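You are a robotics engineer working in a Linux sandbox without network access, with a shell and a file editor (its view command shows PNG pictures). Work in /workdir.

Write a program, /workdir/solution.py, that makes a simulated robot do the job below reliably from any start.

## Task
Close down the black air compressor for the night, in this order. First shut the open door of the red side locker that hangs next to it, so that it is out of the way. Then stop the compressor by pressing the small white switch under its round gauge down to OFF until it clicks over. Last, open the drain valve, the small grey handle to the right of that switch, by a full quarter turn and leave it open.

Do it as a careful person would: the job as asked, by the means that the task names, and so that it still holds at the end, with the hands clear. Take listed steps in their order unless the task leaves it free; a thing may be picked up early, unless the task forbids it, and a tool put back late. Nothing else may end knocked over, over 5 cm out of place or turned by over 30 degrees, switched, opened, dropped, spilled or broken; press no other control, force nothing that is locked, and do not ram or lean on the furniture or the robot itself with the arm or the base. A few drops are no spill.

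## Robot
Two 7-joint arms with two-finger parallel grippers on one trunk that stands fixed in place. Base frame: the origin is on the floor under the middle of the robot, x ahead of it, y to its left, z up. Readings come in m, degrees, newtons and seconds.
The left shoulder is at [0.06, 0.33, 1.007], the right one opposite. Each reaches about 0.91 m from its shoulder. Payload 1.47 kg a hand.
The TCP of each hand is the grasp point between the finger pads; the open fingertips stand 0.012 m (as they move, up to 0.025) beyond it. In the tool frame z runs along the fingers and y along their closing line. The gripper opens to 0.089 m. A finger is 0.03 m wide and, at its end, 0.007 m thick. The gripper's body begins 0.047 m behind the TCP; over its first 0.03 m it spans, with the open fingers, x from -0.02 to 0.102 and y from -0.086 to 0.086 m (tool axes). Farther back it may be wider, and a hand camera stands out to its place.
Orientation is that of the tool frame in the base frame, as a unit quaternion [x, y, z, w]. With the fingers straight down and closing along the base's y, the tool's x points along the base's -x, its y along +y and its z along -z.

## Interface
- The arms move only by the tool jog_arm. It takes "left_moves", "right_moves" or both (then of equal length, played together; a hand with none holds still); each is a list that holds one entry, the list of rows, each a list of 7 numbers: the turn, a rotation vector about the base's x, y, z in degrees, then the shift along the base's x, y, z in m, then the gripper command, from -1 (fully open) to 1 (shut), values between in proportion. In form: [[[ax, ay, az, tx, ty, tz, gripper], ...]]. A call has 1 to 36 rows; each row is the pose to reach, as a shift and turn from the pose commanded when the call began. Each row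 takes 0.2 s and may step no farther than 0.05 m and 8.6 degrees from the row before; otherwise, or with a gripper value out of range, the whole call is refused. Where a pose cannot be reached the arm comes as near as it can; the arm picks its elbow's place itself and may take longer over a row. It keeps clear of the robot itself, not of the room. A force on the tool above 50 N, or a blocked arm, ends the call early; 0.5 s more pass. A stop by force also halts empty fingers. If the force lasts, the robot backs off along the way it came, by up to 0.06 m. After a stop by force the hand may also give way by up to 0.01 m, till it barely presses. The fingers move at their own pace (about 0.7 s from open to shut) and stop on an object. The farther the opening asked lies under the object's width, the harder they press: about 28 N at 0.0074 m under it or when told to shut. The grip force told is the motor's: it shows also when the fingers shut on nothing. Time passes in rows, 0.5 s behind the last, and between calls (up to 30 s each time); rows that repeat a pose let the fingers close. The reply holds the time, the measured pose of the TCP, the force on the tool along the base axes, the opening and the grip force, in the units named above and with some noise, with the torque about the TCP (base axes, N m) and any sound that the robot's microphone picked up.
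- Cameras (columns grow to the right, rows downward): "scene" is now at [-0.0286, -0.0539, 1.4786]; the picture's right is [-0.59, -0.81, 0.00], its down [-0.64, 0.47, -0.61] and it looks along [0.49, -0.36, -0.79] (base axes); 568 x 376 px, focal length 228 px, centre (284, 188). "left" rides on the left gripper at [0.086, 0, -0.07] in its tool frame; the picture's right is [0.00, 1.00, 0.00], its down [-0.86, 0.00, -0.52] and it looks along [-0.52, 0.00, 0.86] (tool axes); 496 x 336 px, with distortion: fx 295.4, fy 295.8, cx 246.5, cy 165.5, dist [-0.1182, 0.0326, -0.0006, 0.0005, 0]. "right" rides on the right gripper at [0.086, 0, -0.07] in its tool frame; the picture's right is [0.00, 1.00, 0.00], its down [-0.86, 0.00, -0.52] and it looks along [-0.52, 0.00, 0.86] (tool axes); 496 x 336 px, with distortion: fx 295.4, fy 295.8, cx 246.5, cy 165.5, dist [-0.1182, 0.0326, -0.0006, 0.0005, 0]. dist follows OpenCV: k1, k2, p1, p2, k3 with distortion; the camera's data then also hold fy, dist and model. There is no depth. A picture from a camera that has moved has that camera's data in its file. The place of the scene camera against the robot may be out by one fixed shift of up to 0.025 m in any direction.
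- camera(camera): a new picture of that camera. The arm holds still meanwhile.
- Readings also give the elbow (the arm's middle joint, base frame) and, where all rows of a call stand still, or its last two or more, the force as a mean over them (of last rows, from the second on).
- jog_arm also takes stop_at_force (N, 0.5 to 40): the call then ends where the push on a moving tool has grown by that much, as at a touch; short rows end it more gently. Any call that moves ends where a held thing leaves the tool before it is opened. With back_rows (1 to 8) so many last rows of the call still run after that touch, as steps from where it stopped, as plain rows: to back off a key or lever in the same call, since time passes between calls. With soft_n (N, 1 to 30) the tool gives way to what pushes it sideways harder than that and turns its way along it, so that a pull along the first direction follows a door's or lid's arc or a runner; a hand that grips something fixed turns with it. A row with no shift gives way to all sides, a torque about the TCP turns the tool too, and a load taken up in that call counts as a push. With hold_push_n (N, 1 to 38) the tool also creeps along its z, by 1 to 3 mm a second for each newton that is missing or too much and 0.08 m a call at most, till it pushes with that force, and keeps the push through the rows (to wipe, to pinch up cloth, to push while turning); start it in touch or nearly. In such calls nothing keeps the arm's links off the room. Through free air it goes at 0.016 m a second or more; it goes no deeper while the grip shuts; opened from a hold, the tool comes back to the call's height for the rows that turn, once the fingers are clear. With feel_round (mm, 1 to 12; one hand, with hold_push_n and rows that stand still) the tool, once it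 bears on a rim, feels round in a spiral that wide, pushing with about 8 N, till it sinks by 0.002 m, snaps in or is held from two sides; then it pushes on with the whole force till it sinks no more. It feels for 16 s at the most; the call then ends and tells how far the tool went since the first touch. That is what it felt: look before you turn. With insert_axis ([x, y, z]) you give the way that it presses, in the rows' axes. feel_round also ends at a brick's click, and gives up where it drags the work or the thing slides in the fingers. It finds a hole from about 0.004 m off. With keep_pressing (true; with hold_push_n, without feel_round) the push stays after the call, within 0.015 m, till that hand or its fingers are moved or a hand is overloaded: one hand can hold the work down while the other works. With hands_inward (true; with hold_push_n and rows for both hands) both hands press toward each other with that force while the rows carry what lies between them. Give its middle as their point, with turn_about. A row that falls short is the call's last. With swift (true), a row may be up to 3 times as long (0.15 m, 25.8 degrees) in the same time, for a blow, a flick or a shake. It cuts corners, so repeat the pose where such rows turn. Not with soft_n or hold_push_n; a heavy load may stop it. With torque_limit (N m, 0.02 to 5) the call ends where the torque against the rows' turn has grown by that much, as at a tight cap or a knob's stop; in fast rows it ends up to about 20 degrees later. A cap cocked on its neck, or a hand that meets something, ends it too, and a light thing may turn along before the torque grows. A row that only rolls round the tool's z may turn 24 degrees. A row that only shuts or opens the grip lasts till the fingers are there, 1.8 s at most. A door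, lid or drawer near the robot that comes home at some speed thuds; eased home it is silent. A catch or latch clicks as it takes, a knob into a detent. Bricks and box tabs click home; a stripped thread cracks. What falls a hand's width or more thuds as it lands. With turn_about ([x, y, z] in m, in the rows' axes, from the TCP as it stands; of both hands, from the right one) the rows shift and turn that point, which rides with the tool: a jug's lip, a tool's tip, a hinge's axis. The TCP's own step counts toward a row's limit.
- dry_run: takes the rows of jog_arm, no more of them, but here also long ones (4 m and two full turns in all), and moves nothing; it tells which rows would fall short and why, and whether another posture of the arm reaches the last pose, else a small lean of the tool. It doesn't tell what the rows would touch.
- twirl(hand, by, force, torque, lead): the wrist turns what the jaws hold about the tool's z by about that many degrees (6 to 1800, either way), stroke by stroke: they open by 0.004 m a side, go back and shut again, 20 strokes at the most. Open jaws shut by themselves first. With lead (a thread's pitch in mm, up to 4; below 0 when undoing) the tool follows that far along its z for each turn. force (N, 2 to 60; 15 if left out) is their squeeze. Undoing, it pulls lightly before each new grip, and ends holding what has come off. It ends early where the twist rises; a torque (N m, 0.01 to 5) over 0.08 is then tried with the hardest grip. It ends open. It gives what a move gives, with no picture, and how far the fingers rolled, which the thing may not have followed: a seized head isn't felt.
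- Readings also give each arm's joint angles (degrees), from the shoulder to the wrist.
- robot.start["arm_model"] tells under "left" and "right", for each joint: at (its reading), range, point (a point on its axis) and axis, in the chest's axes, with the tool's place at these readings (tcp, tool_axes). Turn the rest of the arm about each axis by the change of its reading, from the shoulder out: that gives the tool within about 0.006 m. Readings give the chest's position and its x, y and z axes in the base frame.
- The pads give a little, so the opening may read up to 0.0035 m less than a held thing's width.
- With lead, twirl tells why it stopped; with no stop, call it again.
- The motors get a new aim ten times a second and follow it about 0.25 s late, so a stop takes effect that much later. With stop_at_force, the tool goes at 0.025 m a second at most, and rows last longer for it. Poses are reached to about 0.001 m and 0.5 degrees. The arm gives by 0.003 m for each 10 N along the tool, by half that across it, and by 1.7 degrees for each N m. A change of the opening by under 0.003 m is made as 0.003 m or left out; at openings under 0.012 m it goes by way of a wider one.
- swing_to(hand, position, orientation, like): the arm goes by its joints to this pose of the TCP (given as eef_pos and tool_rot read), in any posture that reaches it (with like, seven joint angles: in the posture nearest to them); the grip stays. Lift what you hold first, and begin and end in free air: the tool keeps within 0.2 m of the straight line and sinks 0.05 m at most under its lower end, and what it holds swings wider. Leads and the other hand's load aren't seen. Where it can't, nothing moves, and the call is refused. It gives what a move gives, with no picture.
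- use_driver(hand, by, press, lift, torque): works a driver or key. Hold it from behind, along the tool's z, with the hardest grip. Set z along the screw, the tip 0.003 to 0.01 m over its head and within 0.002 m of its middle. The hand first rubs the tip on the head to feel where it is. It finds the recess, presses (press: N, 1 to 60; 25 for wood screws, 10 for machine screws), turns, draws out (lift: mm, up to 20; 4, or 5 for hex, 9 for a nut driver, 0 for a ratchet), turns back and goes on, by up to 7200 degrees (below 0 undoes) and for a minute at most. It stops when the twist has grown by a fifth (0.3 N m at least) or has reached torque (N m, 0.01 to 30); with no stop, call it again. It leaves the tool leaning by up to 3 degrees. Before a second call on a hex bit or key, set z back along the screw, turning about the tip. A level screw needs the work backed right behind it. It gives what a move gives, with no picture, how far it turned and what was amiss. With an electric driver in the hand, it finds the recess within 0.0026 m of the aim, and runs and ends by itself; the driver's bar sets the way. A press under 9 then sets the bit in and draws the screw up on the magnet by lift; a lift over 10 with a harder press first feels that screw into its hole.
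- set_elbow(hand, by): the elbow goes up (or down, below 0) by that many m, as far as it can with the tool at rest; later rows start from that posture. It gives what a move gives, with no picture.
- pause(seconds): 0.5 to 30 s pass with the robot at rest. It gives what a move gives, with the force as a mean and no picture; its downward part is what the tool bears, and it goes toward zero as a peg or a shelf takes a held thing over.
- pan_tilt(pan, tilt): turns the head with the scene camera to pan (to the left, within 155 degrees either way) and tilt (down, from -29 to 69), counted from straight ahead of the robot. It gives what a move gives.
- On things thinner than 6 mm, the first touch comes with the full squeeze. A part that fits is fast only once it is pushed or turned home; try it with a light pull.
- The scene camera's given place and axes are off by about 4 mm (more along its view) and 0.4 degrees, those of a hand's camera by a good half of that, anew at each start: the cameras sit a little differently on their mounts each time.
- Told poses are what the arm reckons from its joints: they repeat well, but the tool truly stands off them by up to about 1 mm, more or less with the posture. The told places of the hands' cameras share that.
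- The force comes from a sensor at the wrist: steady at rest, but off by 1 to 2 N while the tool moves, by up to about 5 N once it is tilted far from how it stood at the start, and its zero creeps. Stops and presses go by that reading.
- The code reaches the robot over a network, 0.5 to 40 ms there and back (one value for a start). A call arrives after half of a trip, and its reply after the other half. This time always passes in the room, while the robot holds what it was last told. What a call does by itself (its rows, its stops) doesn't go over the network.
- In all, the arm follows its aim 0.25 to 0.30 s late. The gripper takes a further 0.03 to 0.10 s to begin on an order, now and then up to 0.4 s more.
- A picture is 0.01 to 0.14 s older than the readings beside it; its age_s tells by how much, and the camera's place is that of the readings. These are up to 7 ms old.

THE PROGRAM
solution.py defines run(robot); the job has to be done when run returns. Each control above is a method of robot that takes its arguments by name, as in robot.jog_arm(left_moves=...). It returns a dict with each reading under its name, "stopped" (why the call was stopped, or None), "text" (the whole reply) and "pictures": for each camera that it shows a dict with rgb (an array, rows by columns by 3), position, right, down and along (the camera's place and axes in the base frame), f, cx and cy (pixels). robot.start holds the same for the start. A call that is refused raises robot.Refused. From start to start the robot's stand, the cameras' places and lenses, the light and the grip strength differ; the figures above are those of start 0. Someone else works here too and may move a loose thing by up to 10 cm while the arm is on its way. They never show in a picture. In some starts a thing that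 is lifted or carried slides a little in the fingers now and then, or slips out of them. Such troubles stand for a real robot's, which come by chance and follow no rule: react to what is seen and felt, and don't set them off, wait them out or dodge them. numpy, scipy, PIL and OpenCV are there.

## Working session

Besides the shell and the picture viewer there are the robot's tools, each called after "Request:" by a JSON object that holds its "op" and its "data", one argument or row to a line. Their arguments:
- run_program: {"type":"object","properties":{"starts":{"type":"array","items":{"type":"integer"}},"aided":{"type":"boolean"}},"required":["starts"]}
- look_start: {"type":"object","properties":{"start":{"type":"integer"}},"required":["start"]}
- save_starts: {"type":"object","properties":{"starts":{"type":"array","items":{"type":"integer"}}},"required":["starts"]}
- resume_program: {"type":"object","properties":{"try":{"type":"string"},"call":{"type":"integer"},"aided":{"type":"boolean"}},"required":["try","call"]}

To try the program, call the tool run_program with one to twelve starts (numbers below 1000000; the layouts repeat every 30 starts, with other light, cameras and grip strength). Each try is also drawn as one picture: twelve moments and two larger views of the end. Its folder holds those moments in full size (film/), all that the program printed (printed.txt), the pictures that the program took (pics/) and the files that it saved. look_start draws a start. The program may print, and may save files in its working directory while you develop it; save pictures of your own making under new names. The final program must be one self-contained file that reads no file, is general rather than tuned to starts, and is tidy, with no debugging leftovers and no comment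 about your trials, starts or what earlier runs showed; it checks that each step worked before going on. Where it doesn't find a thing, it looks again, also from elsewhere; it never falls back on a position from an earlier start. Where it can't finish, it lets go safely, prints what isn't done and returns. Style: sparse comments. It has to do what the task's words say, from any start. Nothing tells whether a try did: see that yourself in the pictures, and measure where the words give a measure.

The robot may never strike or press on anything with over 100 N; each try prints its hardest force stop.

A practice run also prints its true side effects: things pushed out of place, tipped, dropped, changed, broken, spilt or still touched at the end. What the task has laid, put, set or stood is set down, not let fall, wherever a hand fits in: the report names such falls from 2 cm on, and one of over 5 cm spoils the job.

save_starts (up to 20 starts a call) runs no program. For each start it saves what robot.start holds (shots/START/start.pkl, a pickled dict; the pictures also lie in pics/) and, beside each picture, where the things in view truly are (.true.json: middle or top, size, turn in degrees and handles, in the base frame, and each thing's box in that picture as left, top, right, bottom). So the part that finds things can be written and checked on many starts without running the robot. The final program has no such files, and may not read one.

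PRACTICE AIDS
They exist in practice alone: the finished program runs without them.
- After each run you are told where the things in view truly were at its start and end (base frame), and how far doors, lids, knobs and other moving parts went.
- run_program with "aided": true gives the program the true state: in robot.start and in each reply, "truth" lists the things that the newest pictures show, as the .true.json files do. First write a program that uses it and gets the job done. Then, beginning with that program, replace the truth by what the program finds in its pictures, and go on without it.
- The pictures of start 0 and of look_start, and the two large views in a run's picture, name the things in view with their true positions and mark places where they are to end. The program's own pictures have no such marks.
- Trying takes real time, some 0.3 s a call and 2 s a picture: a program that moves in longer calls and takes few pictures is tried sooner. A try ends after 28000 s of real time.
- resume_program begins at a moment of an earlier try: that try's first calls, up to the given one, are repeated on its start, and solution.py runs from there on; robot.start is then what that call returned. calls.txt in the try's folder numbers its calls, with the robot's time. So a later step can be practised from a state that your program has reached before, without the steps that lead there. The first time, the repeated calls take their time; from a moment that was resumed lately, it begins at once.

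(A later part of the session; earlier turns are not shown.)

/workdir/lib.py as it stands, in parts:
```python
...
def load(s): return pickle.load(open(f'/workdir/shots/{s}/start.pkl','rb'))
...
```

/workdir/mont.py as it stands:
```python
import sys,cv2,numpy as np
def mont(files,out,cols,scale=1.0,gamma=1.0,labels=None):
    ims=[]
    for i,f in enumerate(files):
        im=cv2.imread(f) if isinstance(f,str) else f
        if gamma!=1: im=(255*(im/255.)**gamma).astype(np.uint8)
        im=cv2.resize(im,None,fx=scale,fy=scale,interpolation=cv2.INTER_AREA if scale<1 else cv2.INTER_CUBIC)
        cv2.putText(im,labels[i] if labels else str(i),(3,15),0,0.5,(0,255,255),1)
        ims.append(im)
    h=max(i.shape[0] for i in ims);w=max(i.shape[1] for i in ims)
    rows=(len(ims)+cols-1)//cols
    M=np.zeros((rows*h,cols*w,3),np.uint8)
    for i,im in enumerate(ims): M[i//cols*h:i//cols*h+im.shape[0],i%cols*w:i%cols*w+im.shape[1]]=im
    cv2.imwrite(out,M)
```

Request:
{"op": "run_program", "data": {
  "starts": [1,0,3],
  "aided": true
}}

```text
start 1: the program ran to its end; ended at 73 s after 71 calls; force stops 0; side effects: none; picture: runs/007_start1/film.png
truly, at the start (base frame, m): side locker door middle [0.623, 0.121, 0.7], turned to 40.0 degrees (shut 0.0, open 100.0); compressor switch middle [0.688, -0.205, 0.653], turned to 25.0 degrees (shut -25.0, open 25.0); drain valve middle [0.683, -0.285, 0.65], turned to -0.0 degrees (shut 0.0, open 90.0); pressure needle middle [0.697, -0.21, 0.787], turned to -106.8 degrees (shut -135.0, open 135.0)
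truly, at the end (base frame, m): side locker door middle [0.724, 0.152, 0.7], turned to -0.0 degrees (shut 0.0, open 100.0); compressor switch middle [0.688, -0.205, 0.637], turned to -25.0 degrees (shut -25.0, open 25.0); drain valve middle [0.683, -0.295, 0.66], turned to 90.0 degrees (shut 0.0, open 90.0); pressure needle middle [0.697, -0.21, 0.788], turned to -99.7 degrees (shut -135.0, open 135.0)
truly, parts that move: side locker door turns from 0 (shut) to 100 (open) degrees: 40 at the start, -0 to 40 on the way, -0 at the end; compressor switch turns from -25 (shut) to 25 (open) degrees: 25 at the start, -25 to 25 on the way, -25 at the end; drain valve turns from 0 (shut) to 90 (open) degrees: -0 at the start, -0 to 90 on the way, 90 at the end; pressure needle turns from -135 (shut) to 135 (open) degrees: -106.8 at the start, -106.8 to 5.4 on the way, -99.7 at the end
-50.  109.   16.  -60. -112.] False None [-25.0, 36.7]
turn 50 t 58.1 tip [-0.035  -0.291   0.6138] F [ 0.1  1.6 -9. ] q [  53.  102.  -51.  109.   15.  -60. -112.] False None [-25.0, 42.8]
turn 55 t 58.9 tip [-0.0347 -0.2914  0.6154] F [-1.   1.7 -9.4] q [  53.  102.  -51.  110.   15.  -60. -112.] False None [-25.0, 45.2]
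turn 60 t 59.7 tip [-0.0346 -0.2928  0.6171] F [ -0.9   2.1 -10.3] q [  53.  102.  -51.  110.   15.  -60. -112.] False None [-25.0, 49.0]
turn 65 t 60.4 tip [-0.0348 -0.2956  0.62  ] F [ -1.1   1.8 -10.7] q [  53.  102.  -51.  110.   14.  -61. -112.] False None [-25.0, 57.0]
turn 70 t 61.2 tip [-0.0347 -0.2972  0.6216] F [ -3.2   2.  -10.1] q [  52.  102.  -51.  110.   14.  -61. -112.] False None [-25.0, 62.7]
turn 75 t 61.9 tip [-0.0348 -0.2986  0.6232] F [ -3.2   1.1 -10.8] q [  52.  102.  -52.  111.   14.  -61. -112.] False None [-25.0, 67.7]
turn 80 t 62.7 tip [-0.0348 -0.3004  0.6264] F [ -2.6  -0.1 -11.3] q [  52.  101.  -52.  111.   13.  -61. -112.] False None [-25.0, 76.8]
turn 85 t 63.5 tip [-0.0351 -0.3018  0.6284] F [ -2.1  -2.7 -11.9] q [  52.  101.  -52.  112.   13.  -61. -111.] False None [-25.0, 83.1]
turn 88 t 64.2 tip [-0.0348 -0.3022  0.63  ] F [ -2.3  -3.9 -11.9] q [  52.  100.  -52.  112.   12.  -61. -111.] False None [-25.0, 86.7]
turn 90 t 65.0 tip [-0.0353 -0.3018  0.6313] F [-1.8 -5.1 -7.6] q [  53.  100.  -52.  112.   12.  -61. -111.] False None [-25.0, 90.0]
turn 92 t 65.7 tip [-0.0353 -0.3018  0.6313] F [-3.8 -5.4 -7.2] q [  53.  100.  -52.  112.   12.  -61. -111.] False None [-25.0, 90.0]
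turn 94 t 66.5 tip [-0.0353 -0.3015  0.6313] F [-3.7 -5.7 -7. ] q [  53.  100.  -52.  112.   12.  -61. -111.] False None [-25.0, 90.0]
turn 96 t 67.3 tip [-0.0353 -0.3015  0.6312] F [-5.6 -5.7 -8.4] q [  53.  100.  -52.  112.   12.  -61. -111.] False None [-25.0, 90.0]
turn 98 t 68.0 tip [-0.0353 -0.3015  0.6312] F [-7.2 -5.4 -9.3] q [  53.  100.  -52.  113.   12.  -61. -111.] False None [-25.0, 90.0]
turn 100 t 68.8 tip [-0.0354 -0.3015  0.6313] F [ -6.5  -4.6 -11.1] q [  53.  100.  -52.  113.   12.  -61. -111.] False None [-25.0, 90.0]
off t 70.2 tip [-0.0683 -0.2935  0.632 ] F [ 1.5 -0.2 -3.1] q [  57.  100.  -49.  118.   16.  -65. -111.] False None [-25.0, 90.0]
look t 71.5 tip [-0.1    -0.2907  0.6898] F [ 0.9 -0.3 -3.6] q [  62.   92.  -52.  133.   11.  -70. -110.] False None [-25.0, 90.0]
look t 73.1 tip [-0.1004 -0.1993  0.6895] F [ 1.3 -0.3 -3.3] q [  74.   86.  -48.  132.   18.  -56. -114.] False None [-25.0, 90.0]

start 0: the program ran to its end; ended at 77 s after 73 calls; force stops 0; side effects: none; picture: runs/007_start0/film.png
truly, at the start (base frame, m): side locker door middle [0.562, -0.319, 0.7], turned to 40.0 degrees (shut 0.0, open 100.0); compressor switch middle [0.377, -0.596, 0.653], turned to 25.0 degrees (shut -25.0, open 25.0); drain valve middle [0.317, -0.649, 0.65], turned to -0.0 degrees (shut 0.0, open 90.0); pressure needle middle [0.38, -0.606, 0.787], turned to -107.3 degrees (shut -135.0, open 135.0)
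truly, at the end (base frame, m): side locker door middle [0.655, -0.369, 0.7], turned to -0.0 degrees (shut 0.0, open 100.0); compressor switch middle [0.377, -0.596, 0.637], turned to -25.0 degrees (shut -25.0, open 25.0); drain valve middle [0.31, -0.656, 0.658], turned to 80.6 degrees (shut 0.0, open 90.0)
truly, parts that move: side locker door turns from 0 (shut) to 100 (open) degrees: 40 at the start, -0 to 40 on the way, -0 at the end; compressor switch turns from -25 (shut) to 25 (open) degrees: 25 at the start, -25 to 25 on the way, -25 at the end; drain valve turns from 0 (shut) to 90 (open) degrees: -0 at the start, -0 to 80.6 on the way, 80.6 at the end; pressure needle turns from -135 (shut) to 135 (open) degrees: -107.3 at the start, -107.3 to -5.3 on the way, -5.3 at the end
-1.7  3.1 -4.8] q [-151.  -68.  141.  137. -113.   31.   32.] False None [-25.0, 46.3]
turn 50 t 61.1 tip [-0.0369 -0.2946  0.6225] F [-1.2  2.1 -6.2] q [-152.  -68.  140.  137. -113.   31.   32.] False None [-25.0, 53.3]
turn 55 t 61.9 tip [-0.0369 -0.2949  0.6228] F [-1.2  2.1 -6.2] q [-151.  -68.  140.  137. -113.   31.   32.] False None [-25.0, 53.8]
turn 60 t 62.7 tip [-0.0369 -0.297   0.6246] F [-0.8  2.3 -8.5] q [-152.  -68.  140.  138. -114.   31.   33.] False None [-25.0, 60.4]
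turn 65 t 63.5 tip [-0.0368 -0.299   0.6267] F [ -1.5   1.5 -10.1] q [-152.  -68.  140.  138. -114.   31.   33.] False None [-25.0, 68.9]
turn 70 t 64.2 tip [-0.0367 -0.2991  0.6268] F [ -2.3   0.9 -10.2] q [-152.  -68.  140.  138. -114.   31.   33.] False None [-25.0, 69.5]
turn 75 t 65.0 tip [-0.037  -0.2999  0.6277] F [-2.3  1.6 -6.1] q [-152.  -68.  140.  138. -114.   31.   33.] False None [-25.0, 73.4]
turn 80 t 65.8 tip [-0.037  -0.3     0.6277] F [-2.6  3.5 -6.3] q [-152.  -68.  140.  138. -115.   31.   33.] False None [-25.0, 73.4]
turn 85 t 66.6 tip [-0.0368 -0.3004  0.6275] F [-4.6  7.3 -2.6] q [-152.  -68.  140.  138. -115.   31.   34.] False None [-25.0, 73.7]
turn 88 t 67.4 tip [-0.0366 -0.3053  0.6276] F [-3.1  4.5 -6.8] q [-152.  -68.  140.  138. -116.   32.   34.] False None [-25.0, 80.5]
turn 90 t 68.2 tip [-0.0366 -0.3056  0.6275] F [-3.5  3.4 -5.1] q [-152.  -68.  140.  138. -115.   31.   34.] False None [-25.0, 80.5]
turn 92 t 69.0 tip [-0.0365 -0.306   0.6274] F [-3.2  2.2 -3.3] q [-152.  -69.  140.  138. -115.   31.   34.] False None [-25.0, 80.5]
turn 94 t 69.8 tip [-0.0362 -0.3061  0.6274] F [-3.3  2.2 -3.3] q [-152.  -69.  140.  138. -115.   31.   34.] False None [-25.0, 80.6]
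turn 96 t 70.7 tip [-0.0371 -0.3067  0.626 ] F [-0.5 -0.4  0. ] q [-152.  -69.  140.  138. -115.   31.   34.] False None [-25.0, 80.6]
turn 98 t 71.5 tip [-0.0373 -0.3064  0.6258] F [-0.4 -0.4  0. ] q [-152.  -69.  140.  138. -115.   31.   34.] False None [-25.0, 80.6]
turn 100 t 72.3 tip [-0.037  -0.3086  0.6272] F [-0.4 -0.2 -0.3] q [-152.  -69.  140.  138. -116.   31.   35.] False None [-25.0, 80.6]
off t 73.5 tip [-0.0769 -0.304   0.6187] F [-0.6 -0.3 -0.2] q [-149.  -68.  144.  142. -112.   34.   37.] False None [80.6]
look t 74.9 tip [-0.0999 -0.2898  0.6904] F [-0.1 -0.4 -0.2] q [-138.  -53.  135.  155. -109.   32.   28.] False None [80.6]
look t 76.5 tip [-0.1002 -0.1996  0.6895] F [-0.6 -0.4 -0.1] q [-131.  -47.  138.  151.  -83.   35.    5.] False None [-25.0, 80.6]

start 3: the program ran to its end; ended at 80 s after 76 calls; force stops 0; side effects: none; picture: runs/007_start3/film.png
truly, at the start (base frame, m): side locker door middle [0.319, 0.562, 0.7], turned to 40.0 degrees (shut 0.0, open 100.0); compressor switch middle [0.596, 0.377, 0.653], turned to 25.0 degrees (shut -25.0, open 25.0); drain valve middle [0.649, 0.317, 0.65], turned to -0.0 degrees (shut 0.0, open 90.0); top tool chest drawer middle [0.08, 1.142, 0.975], slid to 0.0 (shut 0.0, open 0.302); second tool chest drawer middle [0.08, 1.141, 0.919], slid to 0.0 (shut 0.0, open 0.302)
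truly, at the end (base frame, m): side locker door middle [0.369, 0.655, 0.7], turned to -0.0 degrees (shut 0.0, open 100.0); compressor switch middle [0.596, 0.377, 0.637], turned to -25.0 degrees (shut -25.0, open 25.0); drain valve middle [0.656, 0.31, 0.66], turned to 90.0 degrees (shut 0.0, open 90.0)
truly, parts that move: side locker door turns from 0 (shut) to 100 (open) degrees: 40 at the start, -0 to 40 on the way, -0 at the end; compressor switch turns from -25 (shut) to 25 (open) degrees: 25 at the start, -25 to 25 on the way, -25 at the end; drain valve turns from 0 (shut) to 90 (open) degrees: -0 at the start, -0 to 90 on the way, 90 at the end; top tool chest drawer slides from 0 (shut) to 302 (open) mm: 0 at the start, 0 to 0 on the way, 0 at the end; second tool chest drawer slides from 0 (shut) to 302 (open) mm: 0 at the start, 0 to 0 on the way, 0 at the end; pressure needle turns from -135 (shut) to 135 (open) degrees: 2 at the start, -92.1 to 29.5 on the way, -92.1 at the end
[-0.8  3.3 -2.9] q [  15.   61.    6.  103. -110.   63.  -19.] False None [-25.0, 37.5]
turn 50 t 65.5 tip [-0.0343 -0.2905  0.6148] F [-1.3  1.7 -4.8] q [  15.   61.    6.  103. -110.   63.  -19.] False None [-25.0, 43.6]
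turn 55 t 66.3 tip [-0.0342 -0.2912  0.6153] F [-2.1  3.  -4.6] q [  14.   61.    7.  103. -110.   64.  -19.] False None [-25.0, 44.9]
turn 60 t 67.1 tip [-0.0342 -0.2927  0.6167] F [-0.7  2.7 -5.9] q [  14.   61.    7.  103. -110.   64.  -20.] False None [-25.0, 48.2]
turn 65 t 67.8 tip [-0.0342 -0.2961  0.6203] F [-1.1  2.1 -6.9] q [  14.   61.    7.  103. -110.   64.  -20.] False None [-25.0, 58.3]
turn 70 t 68.6 tip [-0.0344 -0.2975  0.6218] F [-1.6  1.7 -7. ] q [  14.   61.    7.  103. -110.   64.  -20.] False None [-25.0, 63.2]
turn 75 t 69.3 tip [-0.0349 -0.2983  0.6246] F [-1.8  0.6 -7.2] q [  14.   60.    7.  103. -109.   64.  -20.] False None [-25.0, 70.3]
turn 80 t 70.1 tip [-0.0349 -0.2989  0.6259] F [-1.6 -0.3 -8.1] q [  14.   60.    7.  103. -109.   64.  -21.] False None [-25.0, 73.5]
turn 85 t 70.8 tip [-0.035  -0.3003  0.6291] F [-1.6 -0.2 -7.4] q [  14.   60.    7.  103. -109.   64.  -21.] False None [-25.0, 82.4]
turn 88 t 71.6 tip [-0.035  -0.301   0.6314] F [-2.5 -1.4 -2. ] q [  14.   59.    7.  103. -109.   63.  -21.] False None [-25.0, 88.7]
turn 90 t 72.3 tip [-0.035  -0.3012  0.6315] F [-3.4 -1.8 -2.2] q [  14.   59.    7.  103. -109.   63.  -21.] False None [-25.0, 88.9]
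turn 92 t 73.1 tip [-0.035  -0.3012  0.6315] F [-3.3 -1.7 -2.2] q [  14.   59.    7.  103. -109.   63.  -21.] False None [-25.0, 89.0]
turn 94 t 73.8 tip [-0.035  -0.3012  0.6315] F [-3.3 -1.8 -2. ] q [  14.   59.    7.  103. -109.   63.  -21.] False None [-25.0, 89.0]
turn 96 t 74.6 tip [-0.0351 -0.3012  0.6318] F [-4.2 -1.9 -3.3] q [  14.   59.    7.  103. -109.   63.  -21.] False None [-25.0, 89.8]
turn 98 t 75.3 tip [-0.0351 -0.3012  0.6318] F [-4.1 -2.1 -3.6] q [  14.   59.    7.  103. -109.   63.  -21.] False None [-25.0, 89.8]
turn 100 t 76.1 tip [-0.0351 -0.3012  0.6318] F [-5.4 -0.6 -4.3] q [  14.   59.    7.  103. -109.   63.  -21.] False None [-25.0, 90.0]
off t 77.4 tip [-0.0698 -0.2998  0.6279] F [1.1 0.2 0.4] q [  17.   59.    8.  106. -107.   66.  -19.] False None [-25.0, 90.0]
look t 78.8 tip [-0.1005 -0.2893  0.6894] F [0.9 0.2 0.3] q [  18.   47.   11.  117. -102.   68.  -21.] False None [-25.0, 90.0]
look t 80.3 tip [-0.1004 -0.2001  0.6904] F [0.8 0.4 0.4] q [  15.   40.    9.  132. -109.   68.  -11.] False None [-25.0, 90.0]
```

```bash
cd /workdir; for s in 1 0; do cut -c1-190 runs/007_start$s/printed.txt | head -58; done; grep -v "^turn" runs/007_start3/printed.txt | cut -c1-190 | head -40; python3 -c "
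from mont import *
import glob
f=sorted(glob.glob('runs/007_start0/pics/*.png'))[3:]+sorted(glob.glob('runs/007_start3/pics/*.png'))[3:11]
mont(f,'/tmp/m0.png',4,0.85,0.7,[x[-13:] for x in f])"
```

```text
best [ 51.  -5.  -8. 145. -97.  58. -44.] 0.04165519292927387 36.419579154597784
route [array([ 61.17499983,   2.49381093,  -3.63688925, 126.2442532 ,
       -53.87353743,  71.51490684, -86.60695664]), array([ 51.17846844,  -5.34834121,  -7.51135619, 144.58042085,
       -96.66353309,  58.48101875, -43.7072691 ])]
swing left [ 61.   2.  -4. 126. -54.  72. -87.] [-10.4   0.   10.4  -0.   -0.3   0.2   0.1] None 4.3
swing left [ 51.  -5.  -8. 145. -97.  58. -44.] [-8.   0.   7.7  0.  -0.  -0.9  0.2] None 5.9
pre t 5.9 tip [-0.1926  0.1518  0.9492] F [ 0.   0.  -0.6] q [ 43.  -5.   0. 145. -97.  58. -44.] False None [25.0, -0.0]
door t 15.3 tip [-0.0056  0.2399  0.9502] F [-1.3  0.3 -0.1] q [  33.   16.  -18.  118. -115.   35.  -41.] True click [25.0, -0.0]
back t 17.2 tip [-0.1284  0.2476  0.9421] F [-0.1  0.3 -0.7] q [  37.   -4.  -15.  144. -116.   45.  -38.] False None [25.0, -0.0]
route [array([-70., -20.,   0.,  80.,   0.,  80.,   0.])]
swing left [-16. -12.  -7. 112. -58.  63. -19.] [ 0.3  0.1 -0.2 -0.  -0.4  0.1  0.3] None 19.9
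swing left [-70. -20.   0.  80.   0.  80.   0.] [ 1.3 -0.1 -0.8  0.2 -0.3 -0.2  0.2] None 22.6
best [  73.   85.  -47.  132.   18.  -57. -116.] 0.0574415450910725 19.30095580239491
route [array([  72.57881617,   84.6869094 ,  -47.06472312,  131.5844904 ,
         18.27839559,  -56.83385998, -116.41493706])]
swing right [  77.   29.  -45.  115.    0.   22. -130.] [-2.6 -1.   2.6 -0.2 -3.8  0.3  2.6] None 25.0
swing right [  73.   85.  -47.  132.   18.  -57. -116.] [ 0.5  0.5 -0.5  0.1 -0.4  0.2  1.1] None 27.3
pre t 27.3 tip [-0.1005 -0.1999  0.69  ] F [ 1.4 -0.3 -3. ] q [  73.   85.  -48.  132.   18.  -57. -115.] False None [25.0, -0.0]
look t 28.9 tip [-0.1    -0.2902  0.6898] F [ 1.1  0.  -3. ] q [  61.   91.  -51.  132.   11.  -70. -112.] False None [25.0, -0.0]
look t 30.2 tip [-0.0894 -0.24    0.7203] F [ 1.6 -0.5 -3.1] q [  68.   84.  -53.  135.    9.  -62. -113.] False None [25.0, -0.0]
above t 32.0 tip [-0.0272 -0.203   0.6887] F [ 1.1 -0.3 -3.1] q [  65.   88.  -53.  118.   11.  -51. -114.] False None [25.0, -0.0]
press 0.020 t 32.9 tip [-0.0283 -0.2032  0.6787] F [ 1.5 -0.4 -2.9] q [  65.   90.  -52.  117.   12.  -51. -114.] False None [25.0, -0.0]
press 0.018 t 33.7 tip [-0.0271 -0.2022  0.6778] F [ 1.3 -0.2 -3. ] q [  65.   90.  -52.  117.   13.  -50. -114.] False None [25.0, -0.0]
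press 0.016 t 34.4 tip [-0.0273 -0.2031  0.6751] F [ 1.1 -0.3 -2.9] q [  65.   91.  -52.  116.   13.  -51. -114.] False None [24.2, -0.0]
press 0.014 t 35.2 tip [-0.0271 -0.2035  0.674 ] F [ 1.3 -0.3 -1.3] q [  65.   91.  -52.  116.   13.  -51. -114.] False None [22.4, -0.0]
press 0.012 t 36.0 tip [-0.0275 -0.2026  0.6691] F [ 1.1 -0.8 -2. ] q [  65.   92.  -52.  116.   14.  -50. -114.] False None [11.5, -0.0]
press 0.010 t 36.7 tip [-0.0273 -0.2024  0.6702] F [ 1.3 -0.3 -2.7] q [  65.   91.  -52.  116.   14.  -50. -114.] False None [14.4, -0.0]
press 0.008 t 37.5 tip [-0.0276 -0.2036  0.6666] F [ 0.8 -0.1 -1.9] q [  64.   92.  -52.  115.   14.  -50. -113.] False None [5.2, -0.0]
press 0.006 t 38.2 tip [-0.0275 -0.2026  0.6656] F [ 1.2 -0.6 -1.7] q [  65.   92.  -52.  115.   14.  -50. -114.] False None [3.1, -0.0]
press 0.004 t 39.0 tip [-0.0276 -0.2028  0.6622] F [ 1.1 -0.5 -3.1] q [  64.   93.  -51.  115.   15.  -50. -113.] False click [-24.9, -0.0]
press 0.002 t 39.8 tip [-0.027  -0.2034  0.6608] F [ 1.2 -0.3 -3.1] q [  64.   93.  -51.  114.   15.  -50. -113.] False None [-24.9, -0.0]
press 0.000 t 40.5 tip [-0.027  -0.2032  0.659 ] F [ 1.2 -0.2 -3.2] q [  64.   93.  -51.  114.   15.  -50. -113.] False None [-24.9, -0.0]
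press -0.002 t 41.3 tip [-0.0281 -0.2029  0.6569] F [ 1.7 -0.2 -3.3] q [  64.   94.  -51.  114.   15.  -50. -113.] False None [-24.9, -0.0]
press -0.004 t 42.0 tip [-0.0269 -0.2031  0.6559] F [ 1.2 -0.1 -3.3] q [  64.   94.  -51.  114.   15.  -50. -113.] False None [-24.9, -0.0]
press -0.006 t 42.8 tip [-0.0276 -0.203   0.6548] F [ 1.5 -0.3 -0.1] q [  64.   94.  -51.  113.   16.  -50. -114.] False None [-25.0, -0.0]
press -0.008 t 43.5 tip [-0.0277 -0.203   0.6547] F [-2.9 -0.9  6.6] q [  64.   95.  -51.  113.   16.  -50. -114.] False None [-25.0, -0.0]
off t 44.9 tip [-0.0652 -0.2024  0.6829] F [ 1.5 -0.1 -3.2] q [  69.   88.  -50.  125.   15.  -54. -114.] False None [-25.0, -0.0]
look t 45.9 tip [-0.1001 -0.2002  0.6903] F [ 1.4 -0.3 -3.3] q [  74.   86.  -48.  132.   17.  -56. -114.] False None [-25.0, -0.0]
look t 47.5 tip [-0.0999 -0.2901  0.6898] F [ 1.3  0.  -3.7] q [  62.   92.  -52.  133.   11.  -70. -110.] False None [-25.0, -0.0]
beside t 49.6 tip [-0.0343 -0.2568  0.6078] F [ 1.3  0.  -3.1] q [  57.  102.  -49.  108.   19.  -56. -114.] False None [-25.0, -0.0]
turn 0 t 50.5 tip [-0.0345 -0.2635  0.6071] F [ 1.1  0.9 -3. ] q [  56.  102.  -49.  108.   18.  -57. -114.] False None [-25.0, 0.1]
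turn 5 t 51.3 tip [-0.0349 -0.2638  0.6074] F [ 1.7  4.3 -5. ] q [  56.  102.  -49.  108.   18.  -57. -114.] False None [-25.0, 0.6]
turn 10 t 52.1 tip [-0.0352 -0.2703  0.607 ] F [ 0.1  4.  -4.6] q [  55.  103.  -50.  108.   18.  -58. -114.] False None [-25.0, 10.2]
turn 15 t 52.8 tip [-0.0349 -0.2728  0.6071] F [-0.1  3.8 -5.1] q [  55.  103.  -50.  108.   17.  -58. -113.] False None [-25.0, 13.8]
turn 20 t 53.6 tip [-0.0343 -0.2751  0.6074] F [-1.2  3.3 -4.7] q [  55.  103.  -50.  108.   17.  -58. -113.] False None [-25.0, 17.0]
turn 25 t 54.4 tip [-0.0344 -0.2771  0.6078] F [-0.7  3.6 -4.7] q [  54.  103.  -50.  108.   17.  -59. -113.] False None [-25.0, 20.4]
turn 30 t 55.1 tip [-0.0343 -0.2797  0.6083] F [ 0.4  3.4 -5.9] q [  54.  103.  -50.  108.   16.  -59. -113.] False None [-25.0, 24.4]
turn 35 t 55.9 tip [-0.0346 -0.2833  0.6095] F [ 0.4  3.6 -5.7] q [  54.  103.  -50.  108.   16.  -59. -113.] False None [-25.0, 29.8]
turn 40 t 56.6 tip [-0.0348 -0.2855  0.6106] F [ 0.4  3.5 -5.8] q [  54.  103.  -50.  109.   16.  -60. -113.] False None [-25.0, 33.4]
turn 45 t 57.4 tip [-0.0347 -0.2876  0.6116] F [ 0.9  2.6 -6.7] q [  53.  103.  -50.  109.   16.  -60. -112.] False None [-25.0, 36.7]
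turn 50 t 58.1 tip [-0.035  -0.291   0.6138] F [ 0.1  1.6 -9. ] q [  53.  102.  -51.  109.   15.  -60. -112.] False None [-25.0, 42.8]
turn 55 t 58.9 tip [-0.0347 -0.2914  0.6154] F [-1.   1.7 -9.4] q [  53.  102.  -51.  110.   15.  -60. -112.] False None [-25.0, 45.2]
turn 60 t 59.7 tip [-0.0346 -0.2928  0.6171] F [ -0.9   2.1 -10.3] q [  53.  102.  -51.  110.   15.  -60. -112.] False None [-25.0, 49.0]
turn 65 t 60.4 tip [-0.0348 -0.2956  0.62  ] F [ -1.1   1.8 -10.7] q [  53.  102.  -51.  110.   14.  -61. -112.] False None [-25.0, 57.0]
turn 70 t 61.2 tip [-0.0347 -0.2972  0.6216] F [ -3.2   2.  -10.1] q [  52.  102.  -51.  110.   14.  -61. -112.] False None [-25.0, 62.7]
turn 75 t 61.9 tip [-0.0348 -0.2986  0.6232] F [ -3.2   1.1 -10.8] q [  52.  102.  -52.  111.   14.  -61. -112.] False None [-25.0, 67.7]
turn 80 t 62.7 tip [-0.0348 -0.3004  0.6264] F [ -2.6  -0.1 -11.3] q [  52.  101.  -52.  111.   13.  -61. -112.] False None [-25.0, 76.8]
turn 85 t 63.5 tip [-0.0351 -0.3018  0.6284] F [ -2.1  -2.7 -11.9] q [  52.  101.  -52.  112.   13.  -61. -111.] False None [-25.0, 83.1]
best [  38.   26.   24.  106. -119.   41.  -52.] 0.04165519292995814 51.2236442038919
route [array([ 36.01683952,  26.630572  ,  23.9838411 , 116.96553526,
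       -57.1685378 ,  59.21611123, -91.52192175]), array([  37.59008259,   26.33045402,   23.60354534,  106.21882375,
       -119.17395385,   41.41762007,  -51.84193835])]
swing left [ 36.  27.  24. 117. -57.  59. -92.] [ 0.2  0.1 -0.1 -0.2 -0.1  0.2  0.3] None 4.3
swing left [  38.   26.   24.  106. -119.   41.  -52.] [ 0.   0.1 -0.  -0.1  0.2 -0.2 -0.1] None 6.2
pre t 6.2 tip [-0.1921  0.1515  0.9497] F [ 0.4 -0.3 -0.2] q [  38.   26.   24.  106. -119.   41.  -52.] False None [25.0, -0.0]
door t 15.7 tip [-0.0052  0.2395  0.9516] F [-2.1 -0.6  0.5] q [  37.   66.   23.   45. -103.   27.  -89.] True click [25.0, -0.0]
back t 17.7 tip [-0.1279  0.2491  0.94  ] F [ 0.4 -0.1 -0.3] q [  33.   36.   17.   91. -126.   30.  -52.] False None [25.0, -0.0]
route [array([-70., -20.,   0.,  80.,   0.,  80.,   0.])]
swing left [  7.  22.  13.  88. -94.  42. -39.] [ 0.3  0.  -0.4  0.   0.1 -0.2 -0.1] None 19.9
swing left [-19.   8.   9.  86. -63.  55. -26.] [ 1.1 -0.1 -1.2  0.   0.1  0.   0.1] None 21.3
swing left [-44.  -6.   4.  83. -31.  67. -13.] [ 2.4 -0.4 -2.   0.5 -0.6 -0.1  0.5] None 22.7
swing left [-70. -20.   0.  80.   0.  80.   0.] [ 1.1  0.1 -0.8  0.1 -0.2 -0.2  0.1] None 24.9
best [-135.  -45.  141.  151.  -85.   38.    6.] 0.03102886609615823 25.962465925331657
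route [array([-102.30236131,  -53.38090092,  129.71823337,  153.69813231,
        -39.95550539,   71.79605467,   37.47387111]), array([-134.72431189,  -44.60331301,  140.91986435,  150.68132477,
        -85.30088453,   37.9325397 ,    5.69954201])]
swing right [-102.  -53.  130.  154.  -40.   72.   37.] [ 2.7 -2.6 -1.3  0.4  2.5 -1.9 -2.3] None 28.0
swing right [-135.  -45.  141.  151.  -85.   38.    6.] [ 0.8 -0.3 -0.4  0.   0.7 -0.4 -0.5] None 29.7
pre t 29.7 tip [-0.1004 -0.1995  0.69  ] F [-0.2 -0.2 -0.4] q [-134.  -45.  140.  151.  -85.   38.    5.] False None [25.0, -0.0]
look t 31.3 tip [-0.0995 -0.2907  0.6895] F [-0.4 -0.2 -0.1] q [-140.  -51.  136.  155. -109.   34.   27.] False None [25.0, -0.0]
look t 32.5 tip [-0.0908 -0.2404  0.7205] F [-0.3 -0.   0.1] q [-131.  -42.  130.  156.  -95.   34.    8.] False None [25.0, -0.0]
above t 34.2 tip [-0.0283 -0.2074  0.6897] F [-0.5 -0.1 -0.3] q [-141.  -52.  135.  142.  -92.   31.    4.] False None [25.0, -0.0]
press 0.020 t 35.2 tip [-0.0285 -0.2061  0.6788] F [-0.4 -0.1  0.1] q [-141.  -54.  136.  140.  -91.   31.    5.] False None [25.0, -0.0]
press 0.018 t 36.0 tip [-0.0298 -0.2076  0.6765] F [-0.9 -0.2  0.3] q [-142.  -54.  136.  140.  -92.   31.    6.] False None [24.1, -0.0]
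press 0.016 t 36.8 tip [-0.0284 -0.2077  0.676 ] F [-0.4 -0.   0.9] q [-142.  -55.  136.  140.  -92.   31.    6.] False None [23.5, -0.0]
press 0.014 t 37.6 tip [-0.0287 -0.2066  0.6726] F [-0.4 -0.6  0.7] q [-142.  -55.  136.  140.  -91.   31.    6.] False None [17.9, -0.0]
press 0.012 t 38.4 tip [-0.0287 -0.2073  0.6717] F [-0.7 -0.1  0.9] q [-142.  -55.  137.  140.  -92.   30.    6.] False None [15.7, -0.0]
press 0.010 t 39.1 tip [-0.0295 -0.2076  0.6682] F [-0.6 -0.3  0.9] q [-142.  -56.  137.  139.  -91.   30.    7.] False None [9.4, -0.0]
press 0.008 t 39.9 tip [-0.0283 -0.207   0.6675] F [-0.4 -0.1  0.7] q [-142.  -56.  137.  139.  -91.   30.    7.] False None [7.8, -0.0]
press 0.006 t 40.7 tip [-0.0295 -0.2073  0.6657] F [-0.5 -0.4  0.9] q [-142.  -57.  137.  139.  -91.   30.    7.] False None [3.4, -0.0]
press 0.004 t 41.5 tip [-0.0295 -0.2076  0.6623] F [-0.4 -0.3  0.1] q [-142.  -57.  138.  138.  -91.   30.    8.] False click [-24.9, -0.0]
press 0.002 t 42.3 tip [-0.0285 -0.2073  0.6613] F [-0.4 -0.3  0. ] q [-142.  -58.  138.  138.  -91.   30.    8.] False None [-24.9, -0.0]
press 0.000 t 43.1 tip [-0.0296 -0.2075  0.659 ] F [-0.5 -0.2  0. ] q [-142.  -58.  138.  138.  -91.   30.    8.] False None [-24.9, -0.0]
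press -0.002 t 43.9 tip [-0.028  -0.2072  0.6569] F [-0.6 -0.4  0. ] q [-143.  -58.  138.  138.  -91.   30.    8.] False None [-24.9, -0.0]
press -0.004 t 44.7 tip [-0.0294 -0.2073  0.6558] F [-0.4 -0.3 -0.1] q [-143.  -59.  138.  138.  -91.   30.    8.] False None [-24.9, -0.0]
press -0.006 t 45.5 tip [-0.0289 -0.2075  0.6545] F [-1.3 -0.1  4. ] q [-143.  -58.  139.  138.  -91.   31.    8.] False None [-25.0, -0.0]
press -0.008 t 46.2 tip [-0.029  -0.2075  0.6545] F [-4.2  0.2 12.6] q [-143.  -59.  139.  137.  -91.   31.    8.] False None [-25.0, -0.0]
off t 47.6 tip [-0.0671 -0.2071  0.6846] F [-0.4 -0.2 -0.3] q [-137.  -50.  137.  146.  -89.   33.    7.] False None [-25.0, -0.0]
look t 48.6 tip [-0.1003 -0.2     0.69  ] F [-0.4 -0.2 -0.1] q [-132.  -46.  139.  151.  -84.   36.    5.] False None [-25.0, -0.0]
look t 50.2 tip [-0.0992 -0.2897  0.69  ] F [-0.4 -0.3  0. ] q [-139.  -52.  135.  155. -109.   33.   28.] False None [-25.0, -0.0]
beside t 52.3 tip [-0.0366 -0.2597  0.6157] F [-0.3 -0.1 -0.2] q [-149.  -67.  142.  135. -103.   31.   24.] False None [-25.0, -0.0]
turn 0 t 53.2 tip [-0.037  -0.2679  0.6155] F [-0.1  0.6 -0.3] q [-150.  -68.  142.  136. -106.   31.   26.] False None [-25.0, 0.0]
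turn 5 t 54.0 tip [-0.037  -0.2686  0.6155] F [-0.1  3.3  0.3] q [-150.  -68.  142.  136. -106.   31.   27.] False None [-25.0, 0.0]
turn 10 t 54.8 tip [-0.0368 -0.2719  0.6151] F [-1.1  4.7 -0.2] q [-150.  -68.  142.  136. -107.   31.   28.] False None [-25.0, 6.2]
turn 15 t 55.6 tip [-0.037  -0.2766  0.6152] F [-1.   4.7 -1.8] q [-150.  -69.  142.  136. -109.   31.   29.] False None [-25.0, 14.7]
turn 20 t 56.4 tip [-0.0369 -0.2781  0.6152] F [ 0.1  4.5 -3.8] q [-150.  -69.  142.  136. -109.   31.   30.] False None [-25.0, 17.1]
turn 25 t 57.2 tip [-0.037  -0.2817  0.6158] F [-0.8  4.3 -3.1] q [-151.  -69.  142.  136. -110.   31.   30.] False None [-25.0, 23.9]
turn 30 t 58.0 tip [-0.0369 -0.2848  0.6162] F [-1.3  3.6 -4.6] q [-151.  -69.  141.  136. -111.   31.   31.] False None [-25.0, 30.3]
turn 35 t 58.7 tip [-0.0368 -0.2859  0.6176] F [-0.4  2.8 -6.6] q [-151.  -69.  141.  136. -111.   31.   31.] False None [-25.0, 33.4]
turn 40 t 59.5 tip [-0.0371 -0.2893  0.6193] F [-1.4  2.8 -5.6] q [-151.  -68.  141.  137. -112.   31.   32.] False None [-25.0, 40.5]
turn 45 t 60.3 tip [-0.037  -0.2917  0.6203] F [-1.7  3.1 -4.8] q [-151.  -68.  141.  137. -113.   31.   32.] False None [-25.0, 46.3]
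turn 50 t 61.1 tip [-0.0369 -0.2946  0.6225] F [-1.2  2.1 -6.2] q [-152.  -68.  140.  137. -113.   31.   32.] False None [-25.0, 53.3]
turn 55 t 61.9 tip [-0.0369 -0.2949  0.6228] F [-1.2  2.1 -6.2] q [-151.  -68.  140.  137. -113.   31.   32.] False None [-25.0, 53.8]
turn 60 t 62.7 tip [-0.0369 -0.297   0.6246] F [-0.8  2.3 -8.5] q [-152.  -68.  140.  138. -114.   31.   33.] False None [-25.0, 60.4]
turn 65 t 63.5 tip [-0.0368 -0.299   0.6267] F [ -1.5   1.5 -10.1] q [-152.  -68.  140.  138. -114.   31.   33.] False None [-25.0, 68.9]
turn 70 t 64.2 tip [-0.0367 -0.2991  0.6268] F [ -2.3   0.9 -10.2] q [-152.  -68.  140.  138. -114.   31.   33.] False None [-25.0, 69.5]
best [-19. -57.  23. 162. 143. -52.  82.] 0.03372621661198844 19.25765076627573
route [array([-28.869671  , -61.08925676,  26.88301226, 135.8838194 ,
       121.41304694, -14.79737258,  71.72976589]), array([-18.77983398, -57.36542115,  22.90793552, 161.58645541,
       142.58815231, -51.53261352,  81.91688066])]
swing left [-55. -36.  10. 115.  60.  41.  82.] [-1.2 -0.2  0.6 -0.   0.6  0.4 -0.3] None 4.3
swing left [-29. -61.  27. 136. 121. -15.  72.] [ 0.6 -0.   0.4  0.8 -3.4 -0.6  3.9] None 6.2
swing left [-19. -57.  23. 162. 143. -52.  82.] [ 0.1 -0.2  0.2  0.2  0.  -0.1  0.1] None 7.8
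pre t 7.8 tip [-0.1931  0.1519  1.02  ] F [0.6 0.1 0.5] q [-19. -58.  23. 162. 143. -52.  82.] False None [25.0, -0.0]
door t 17.1 tip [-0.0082  0.2396  1.0206] F [-1.1  0.3  0.7] q [-43. -26.   8. 148. 107. -23.  92.] True click [25.0, -0.0]
back t 19.0 tip [-0.1303  0.2468  1.0045] F [0.4 0.4 0.3] q [-30. -54.  -0. 164. 123. -35.  74.] False None [25.0, -0.0]
route [array([-70., -20.,   0.,  80.,   0.,  80.,   0.])]
swing left [-50. -37.  -0. 122.  61.  23.  37.] [ 0.  -0.1 -0.2  0.  -0.1  0.1  0. ] None 21.0
swing left [-70. -20.   0.  80.   0.  80.   0.] [ 1.5  0.  -1.2 -0.1 -0.5  0.2  0.2] None 22.9
route [array([-70., -20.,   0.,  80.,   0.,  80.,   0.])]
swing right [-18.  -0.   5.  68.  -2.  92. -68.] [ 8.6  0.1 -8.6 -0.   0.1 -0.  -0.1] None 25.9
swing right [-70. -20.   0.  80.   0.  80.   0.] [ 1.1 -0.1 -0.7  0.2 -0.5 -0.1  0.2] None 27.9
best [  14.   40.   10.  132. -109.   68.  -11.] 0.057441545092516734 48.52216105486977
route [array([  8.13012452,   3.76099147,  16.01024828,  97.69165196,
       -58.28710622,  44.76276166,  -9.45220299]), array([  14.18173998,   39.85438476,    9.81093832,  132.47783895,
       -109.42412224,   67.89866065,  -10.69657432])]
swing left [-30.  -8.   7.  89. -29.  63.  -5.] [ 1.2 -0.2 -1.2  0.3 -0.4 -0.2  0.4] None 30.4
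swing left [  8.   4.  16.  98. -58.  45.  -9.] [-12.1   0.4  13.   -0.3  -1.2   1.3   0.7] None 31.9
swing left [  14.   40.   10.  132. -109.   68.  -11.] [ 0.5 -0.1 -0.5 -0.1  0.2 -0.3 -0.1] None 34.4
pre t 34.4 tip [-0.0996 -0.2001  0.6904] F [0.9 0.4 0.1] q [  15.   40.    9.  132. -109.   68.  -11.] False None [25.0, -0.0]
look t 36.0 tip [-0.1007 -0.29    0.6898] F [0.8 0.3 0.4] q [  18.   47.   11.  116. -102.   68.  -21.] False None [25.0, -0.0]
look t 37.3 tip [-0.0897 -0.2397  0.7204] F [0.6 0.3 0.4] q [  15.   37.   10.  128. -105.   66.  -18.] False None [25.0, -0.0]
above t 38.9 tip [-0.0271 -0.2038  0.6883] F [0.8 0.4 0.2] q [  10.   42.    4.  126. -116.   62.  -14.] False None [25.0, -0.0]
press 0.020 t 40.6 tip [-0.028  -0.2026  0.6795] F [0.9 0.4 0.2] q [  10.   44.    4.  125. -117.   62.  -13.] False None [25.0, -0.0]
press 0.018 t 41.3 tip [-0.0279 -0.2023  0.6767] F [0.7 0.7 0.5] q [  10.   44.    4.  125. -117.   62.  -12.] False None [25.0, -0.0]
press 0.016 t 42.1 tip [-0.0268 -0.2033  0.6754] F [0.8 0.2 0.7] q [  10.   45.    4.  124. -117.   62.  -12.] False None [24.3, -0.0]
press 0.014 t 42.9 tip [-0.0279 -0.2033  0.6728] F [0.8 0.6 1.7] q [  10.   45.    4.  124. -117.   62.  -12.] False None [18.4, -0.0]
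press 0.012 t 43.6 tip [-0.0268 -0.2021  0.6706] F [0.6 0.2 0.9] q [  10.   46.    4.  124. -117.   62.  -12.] False None [14.4, -0.0]
press 0.010 t 44.4 tip [-0.0277 -0.2031  0.6699] F [0.8 0.7 1.1] q [  10.   46.    4.  124. -117.   62.  -12.] False None [12.3, -0.0]
press 0.008 t 45.1 tip [-0.0282 -0.2035  0.6667] F [0.5 0.4 0.9] q [  10.   46.    4.  124. -117.   62.  -12.] False None [5.0, -0.0]
press 0.006 t 45.9 tip [-0.027  -0.2025  0.6647] F [ 0.6 -0.2  1.2] q [  10.   47.    4.  123. -117.   62.  -12.] False None [0.4, -0.0]
press 0.004 t 46.6 tip [-0.0271 -0.2034  0.6635] F [0.8 0.3 0.6] q [  10.   47.    4.  123. -117.   62.  -12.] False click [-24.9, -0.0]
press 0.002 t 47.4 tip [-0.0276 -0.203   0.6606] F [0.8 0.4 0.4] q [  10.   47.    4.  123. -117.   63.  -11.] False None [-24.9, -0.0]
press 0.000 t 48.1 tip [-0.0279 -0.2033  0.6594] F [0.6 0.4 0.6] q [  10.   48.    4.  123. -117.   63.  -11.] False None [-24.9, -0.0]
press -0.002 t 48.9 tip [-0.0265 -0.2021  0.6569] F [0.8 0.4 0.6] q [  10.   48.    4.  122. -118.   63.  -11.] False None [-24.9, -0.0]
press -0.004 t 49.6 tip [-0.0276 -0.2035  0.6546] F [0.9 0.4 0.4] q [  11.   48.    4.  122. -118.   63.  -11.] False None [-25.0, -0.0]
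```

View /tmp/m0.png

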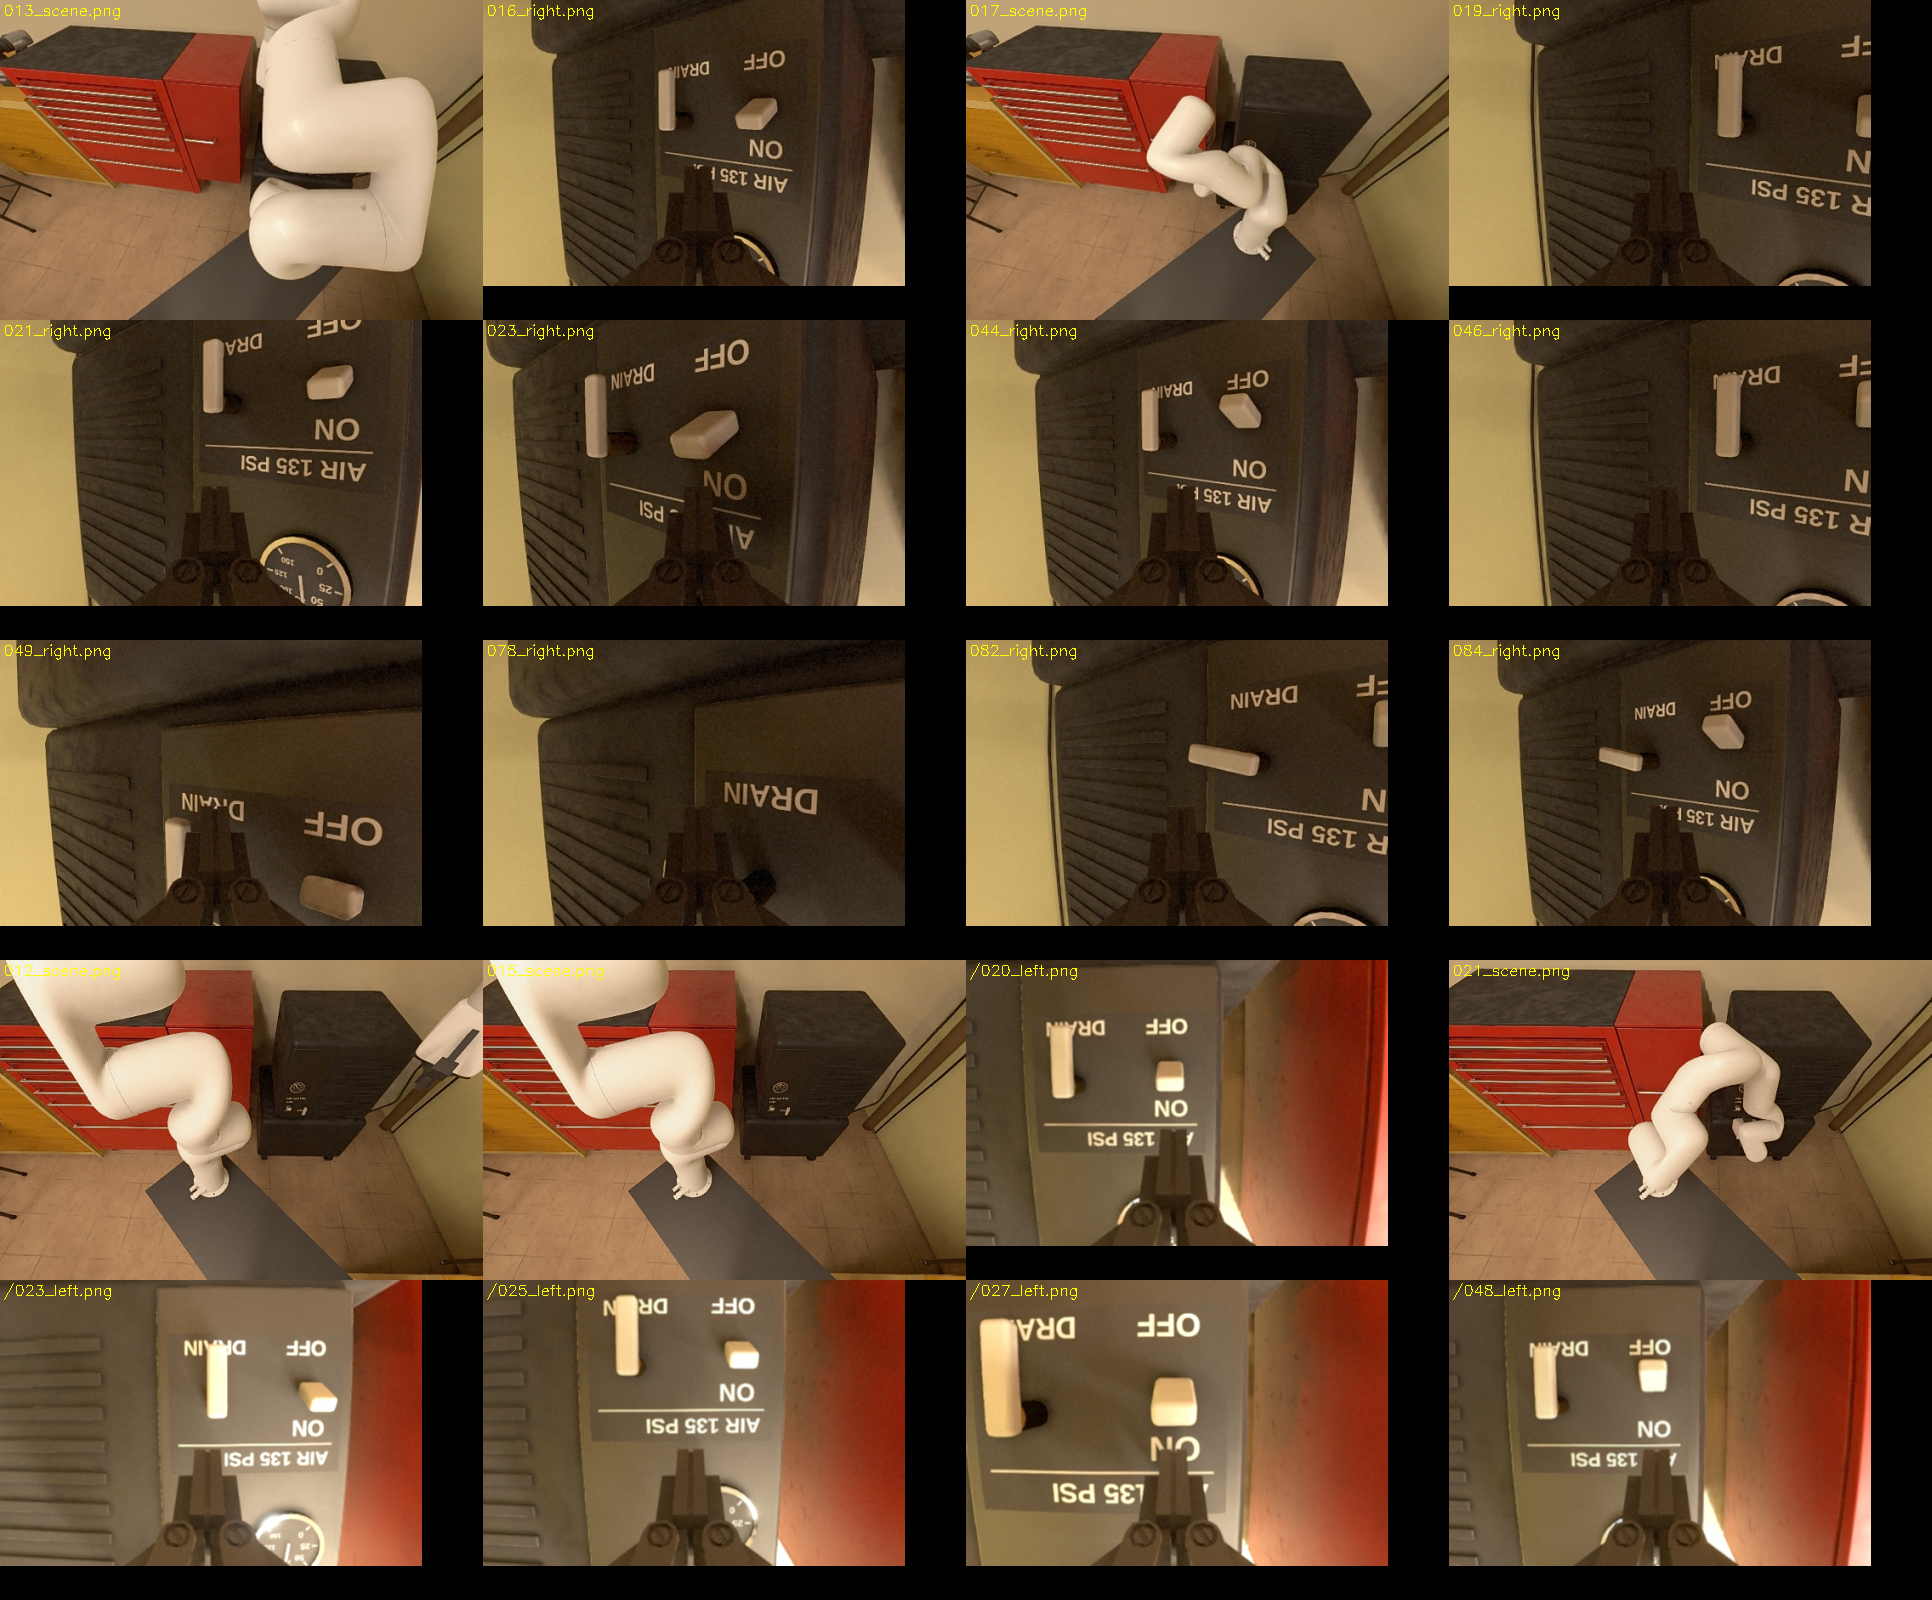

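```bash
cd /workdir; cat > t7.py <<'E'
from lib import *
from mont import mont
def red(rgb):
    r,g,b=cv2.GaussianBlur(rgb.astype(np.float32),(0,0),.8).transpose(2,0,1)
    hue=(g-b)/np.maximum(r-b,1); sat=(r-np.minimum(g,b))/(r+8)
    return np.clip((0.27-hue)/.12+.5,0,1)*np.clip((sat-.36)/.12+.5,0,1)
ims=[];lab=[]
for s in (0,3,9,12,15,20,22,33):
    for c in ('scene','left','right'):
        p=load(s)['pictures'][c];m=red(p['rgb'])
        im=p['rgb'][:,:,::-1].astype(float)*.6;im[:,:,0]+=m*150;im[:,:,1]+=m*150
        ims.append(np.clip(im,0,255).astype(np.uint8));lab.append(f'{s}{c}')
mont(ims,'/tmp/m0.png',6,.58,1,lab)
E
python3 t7.py
```

```text
(no output)
```

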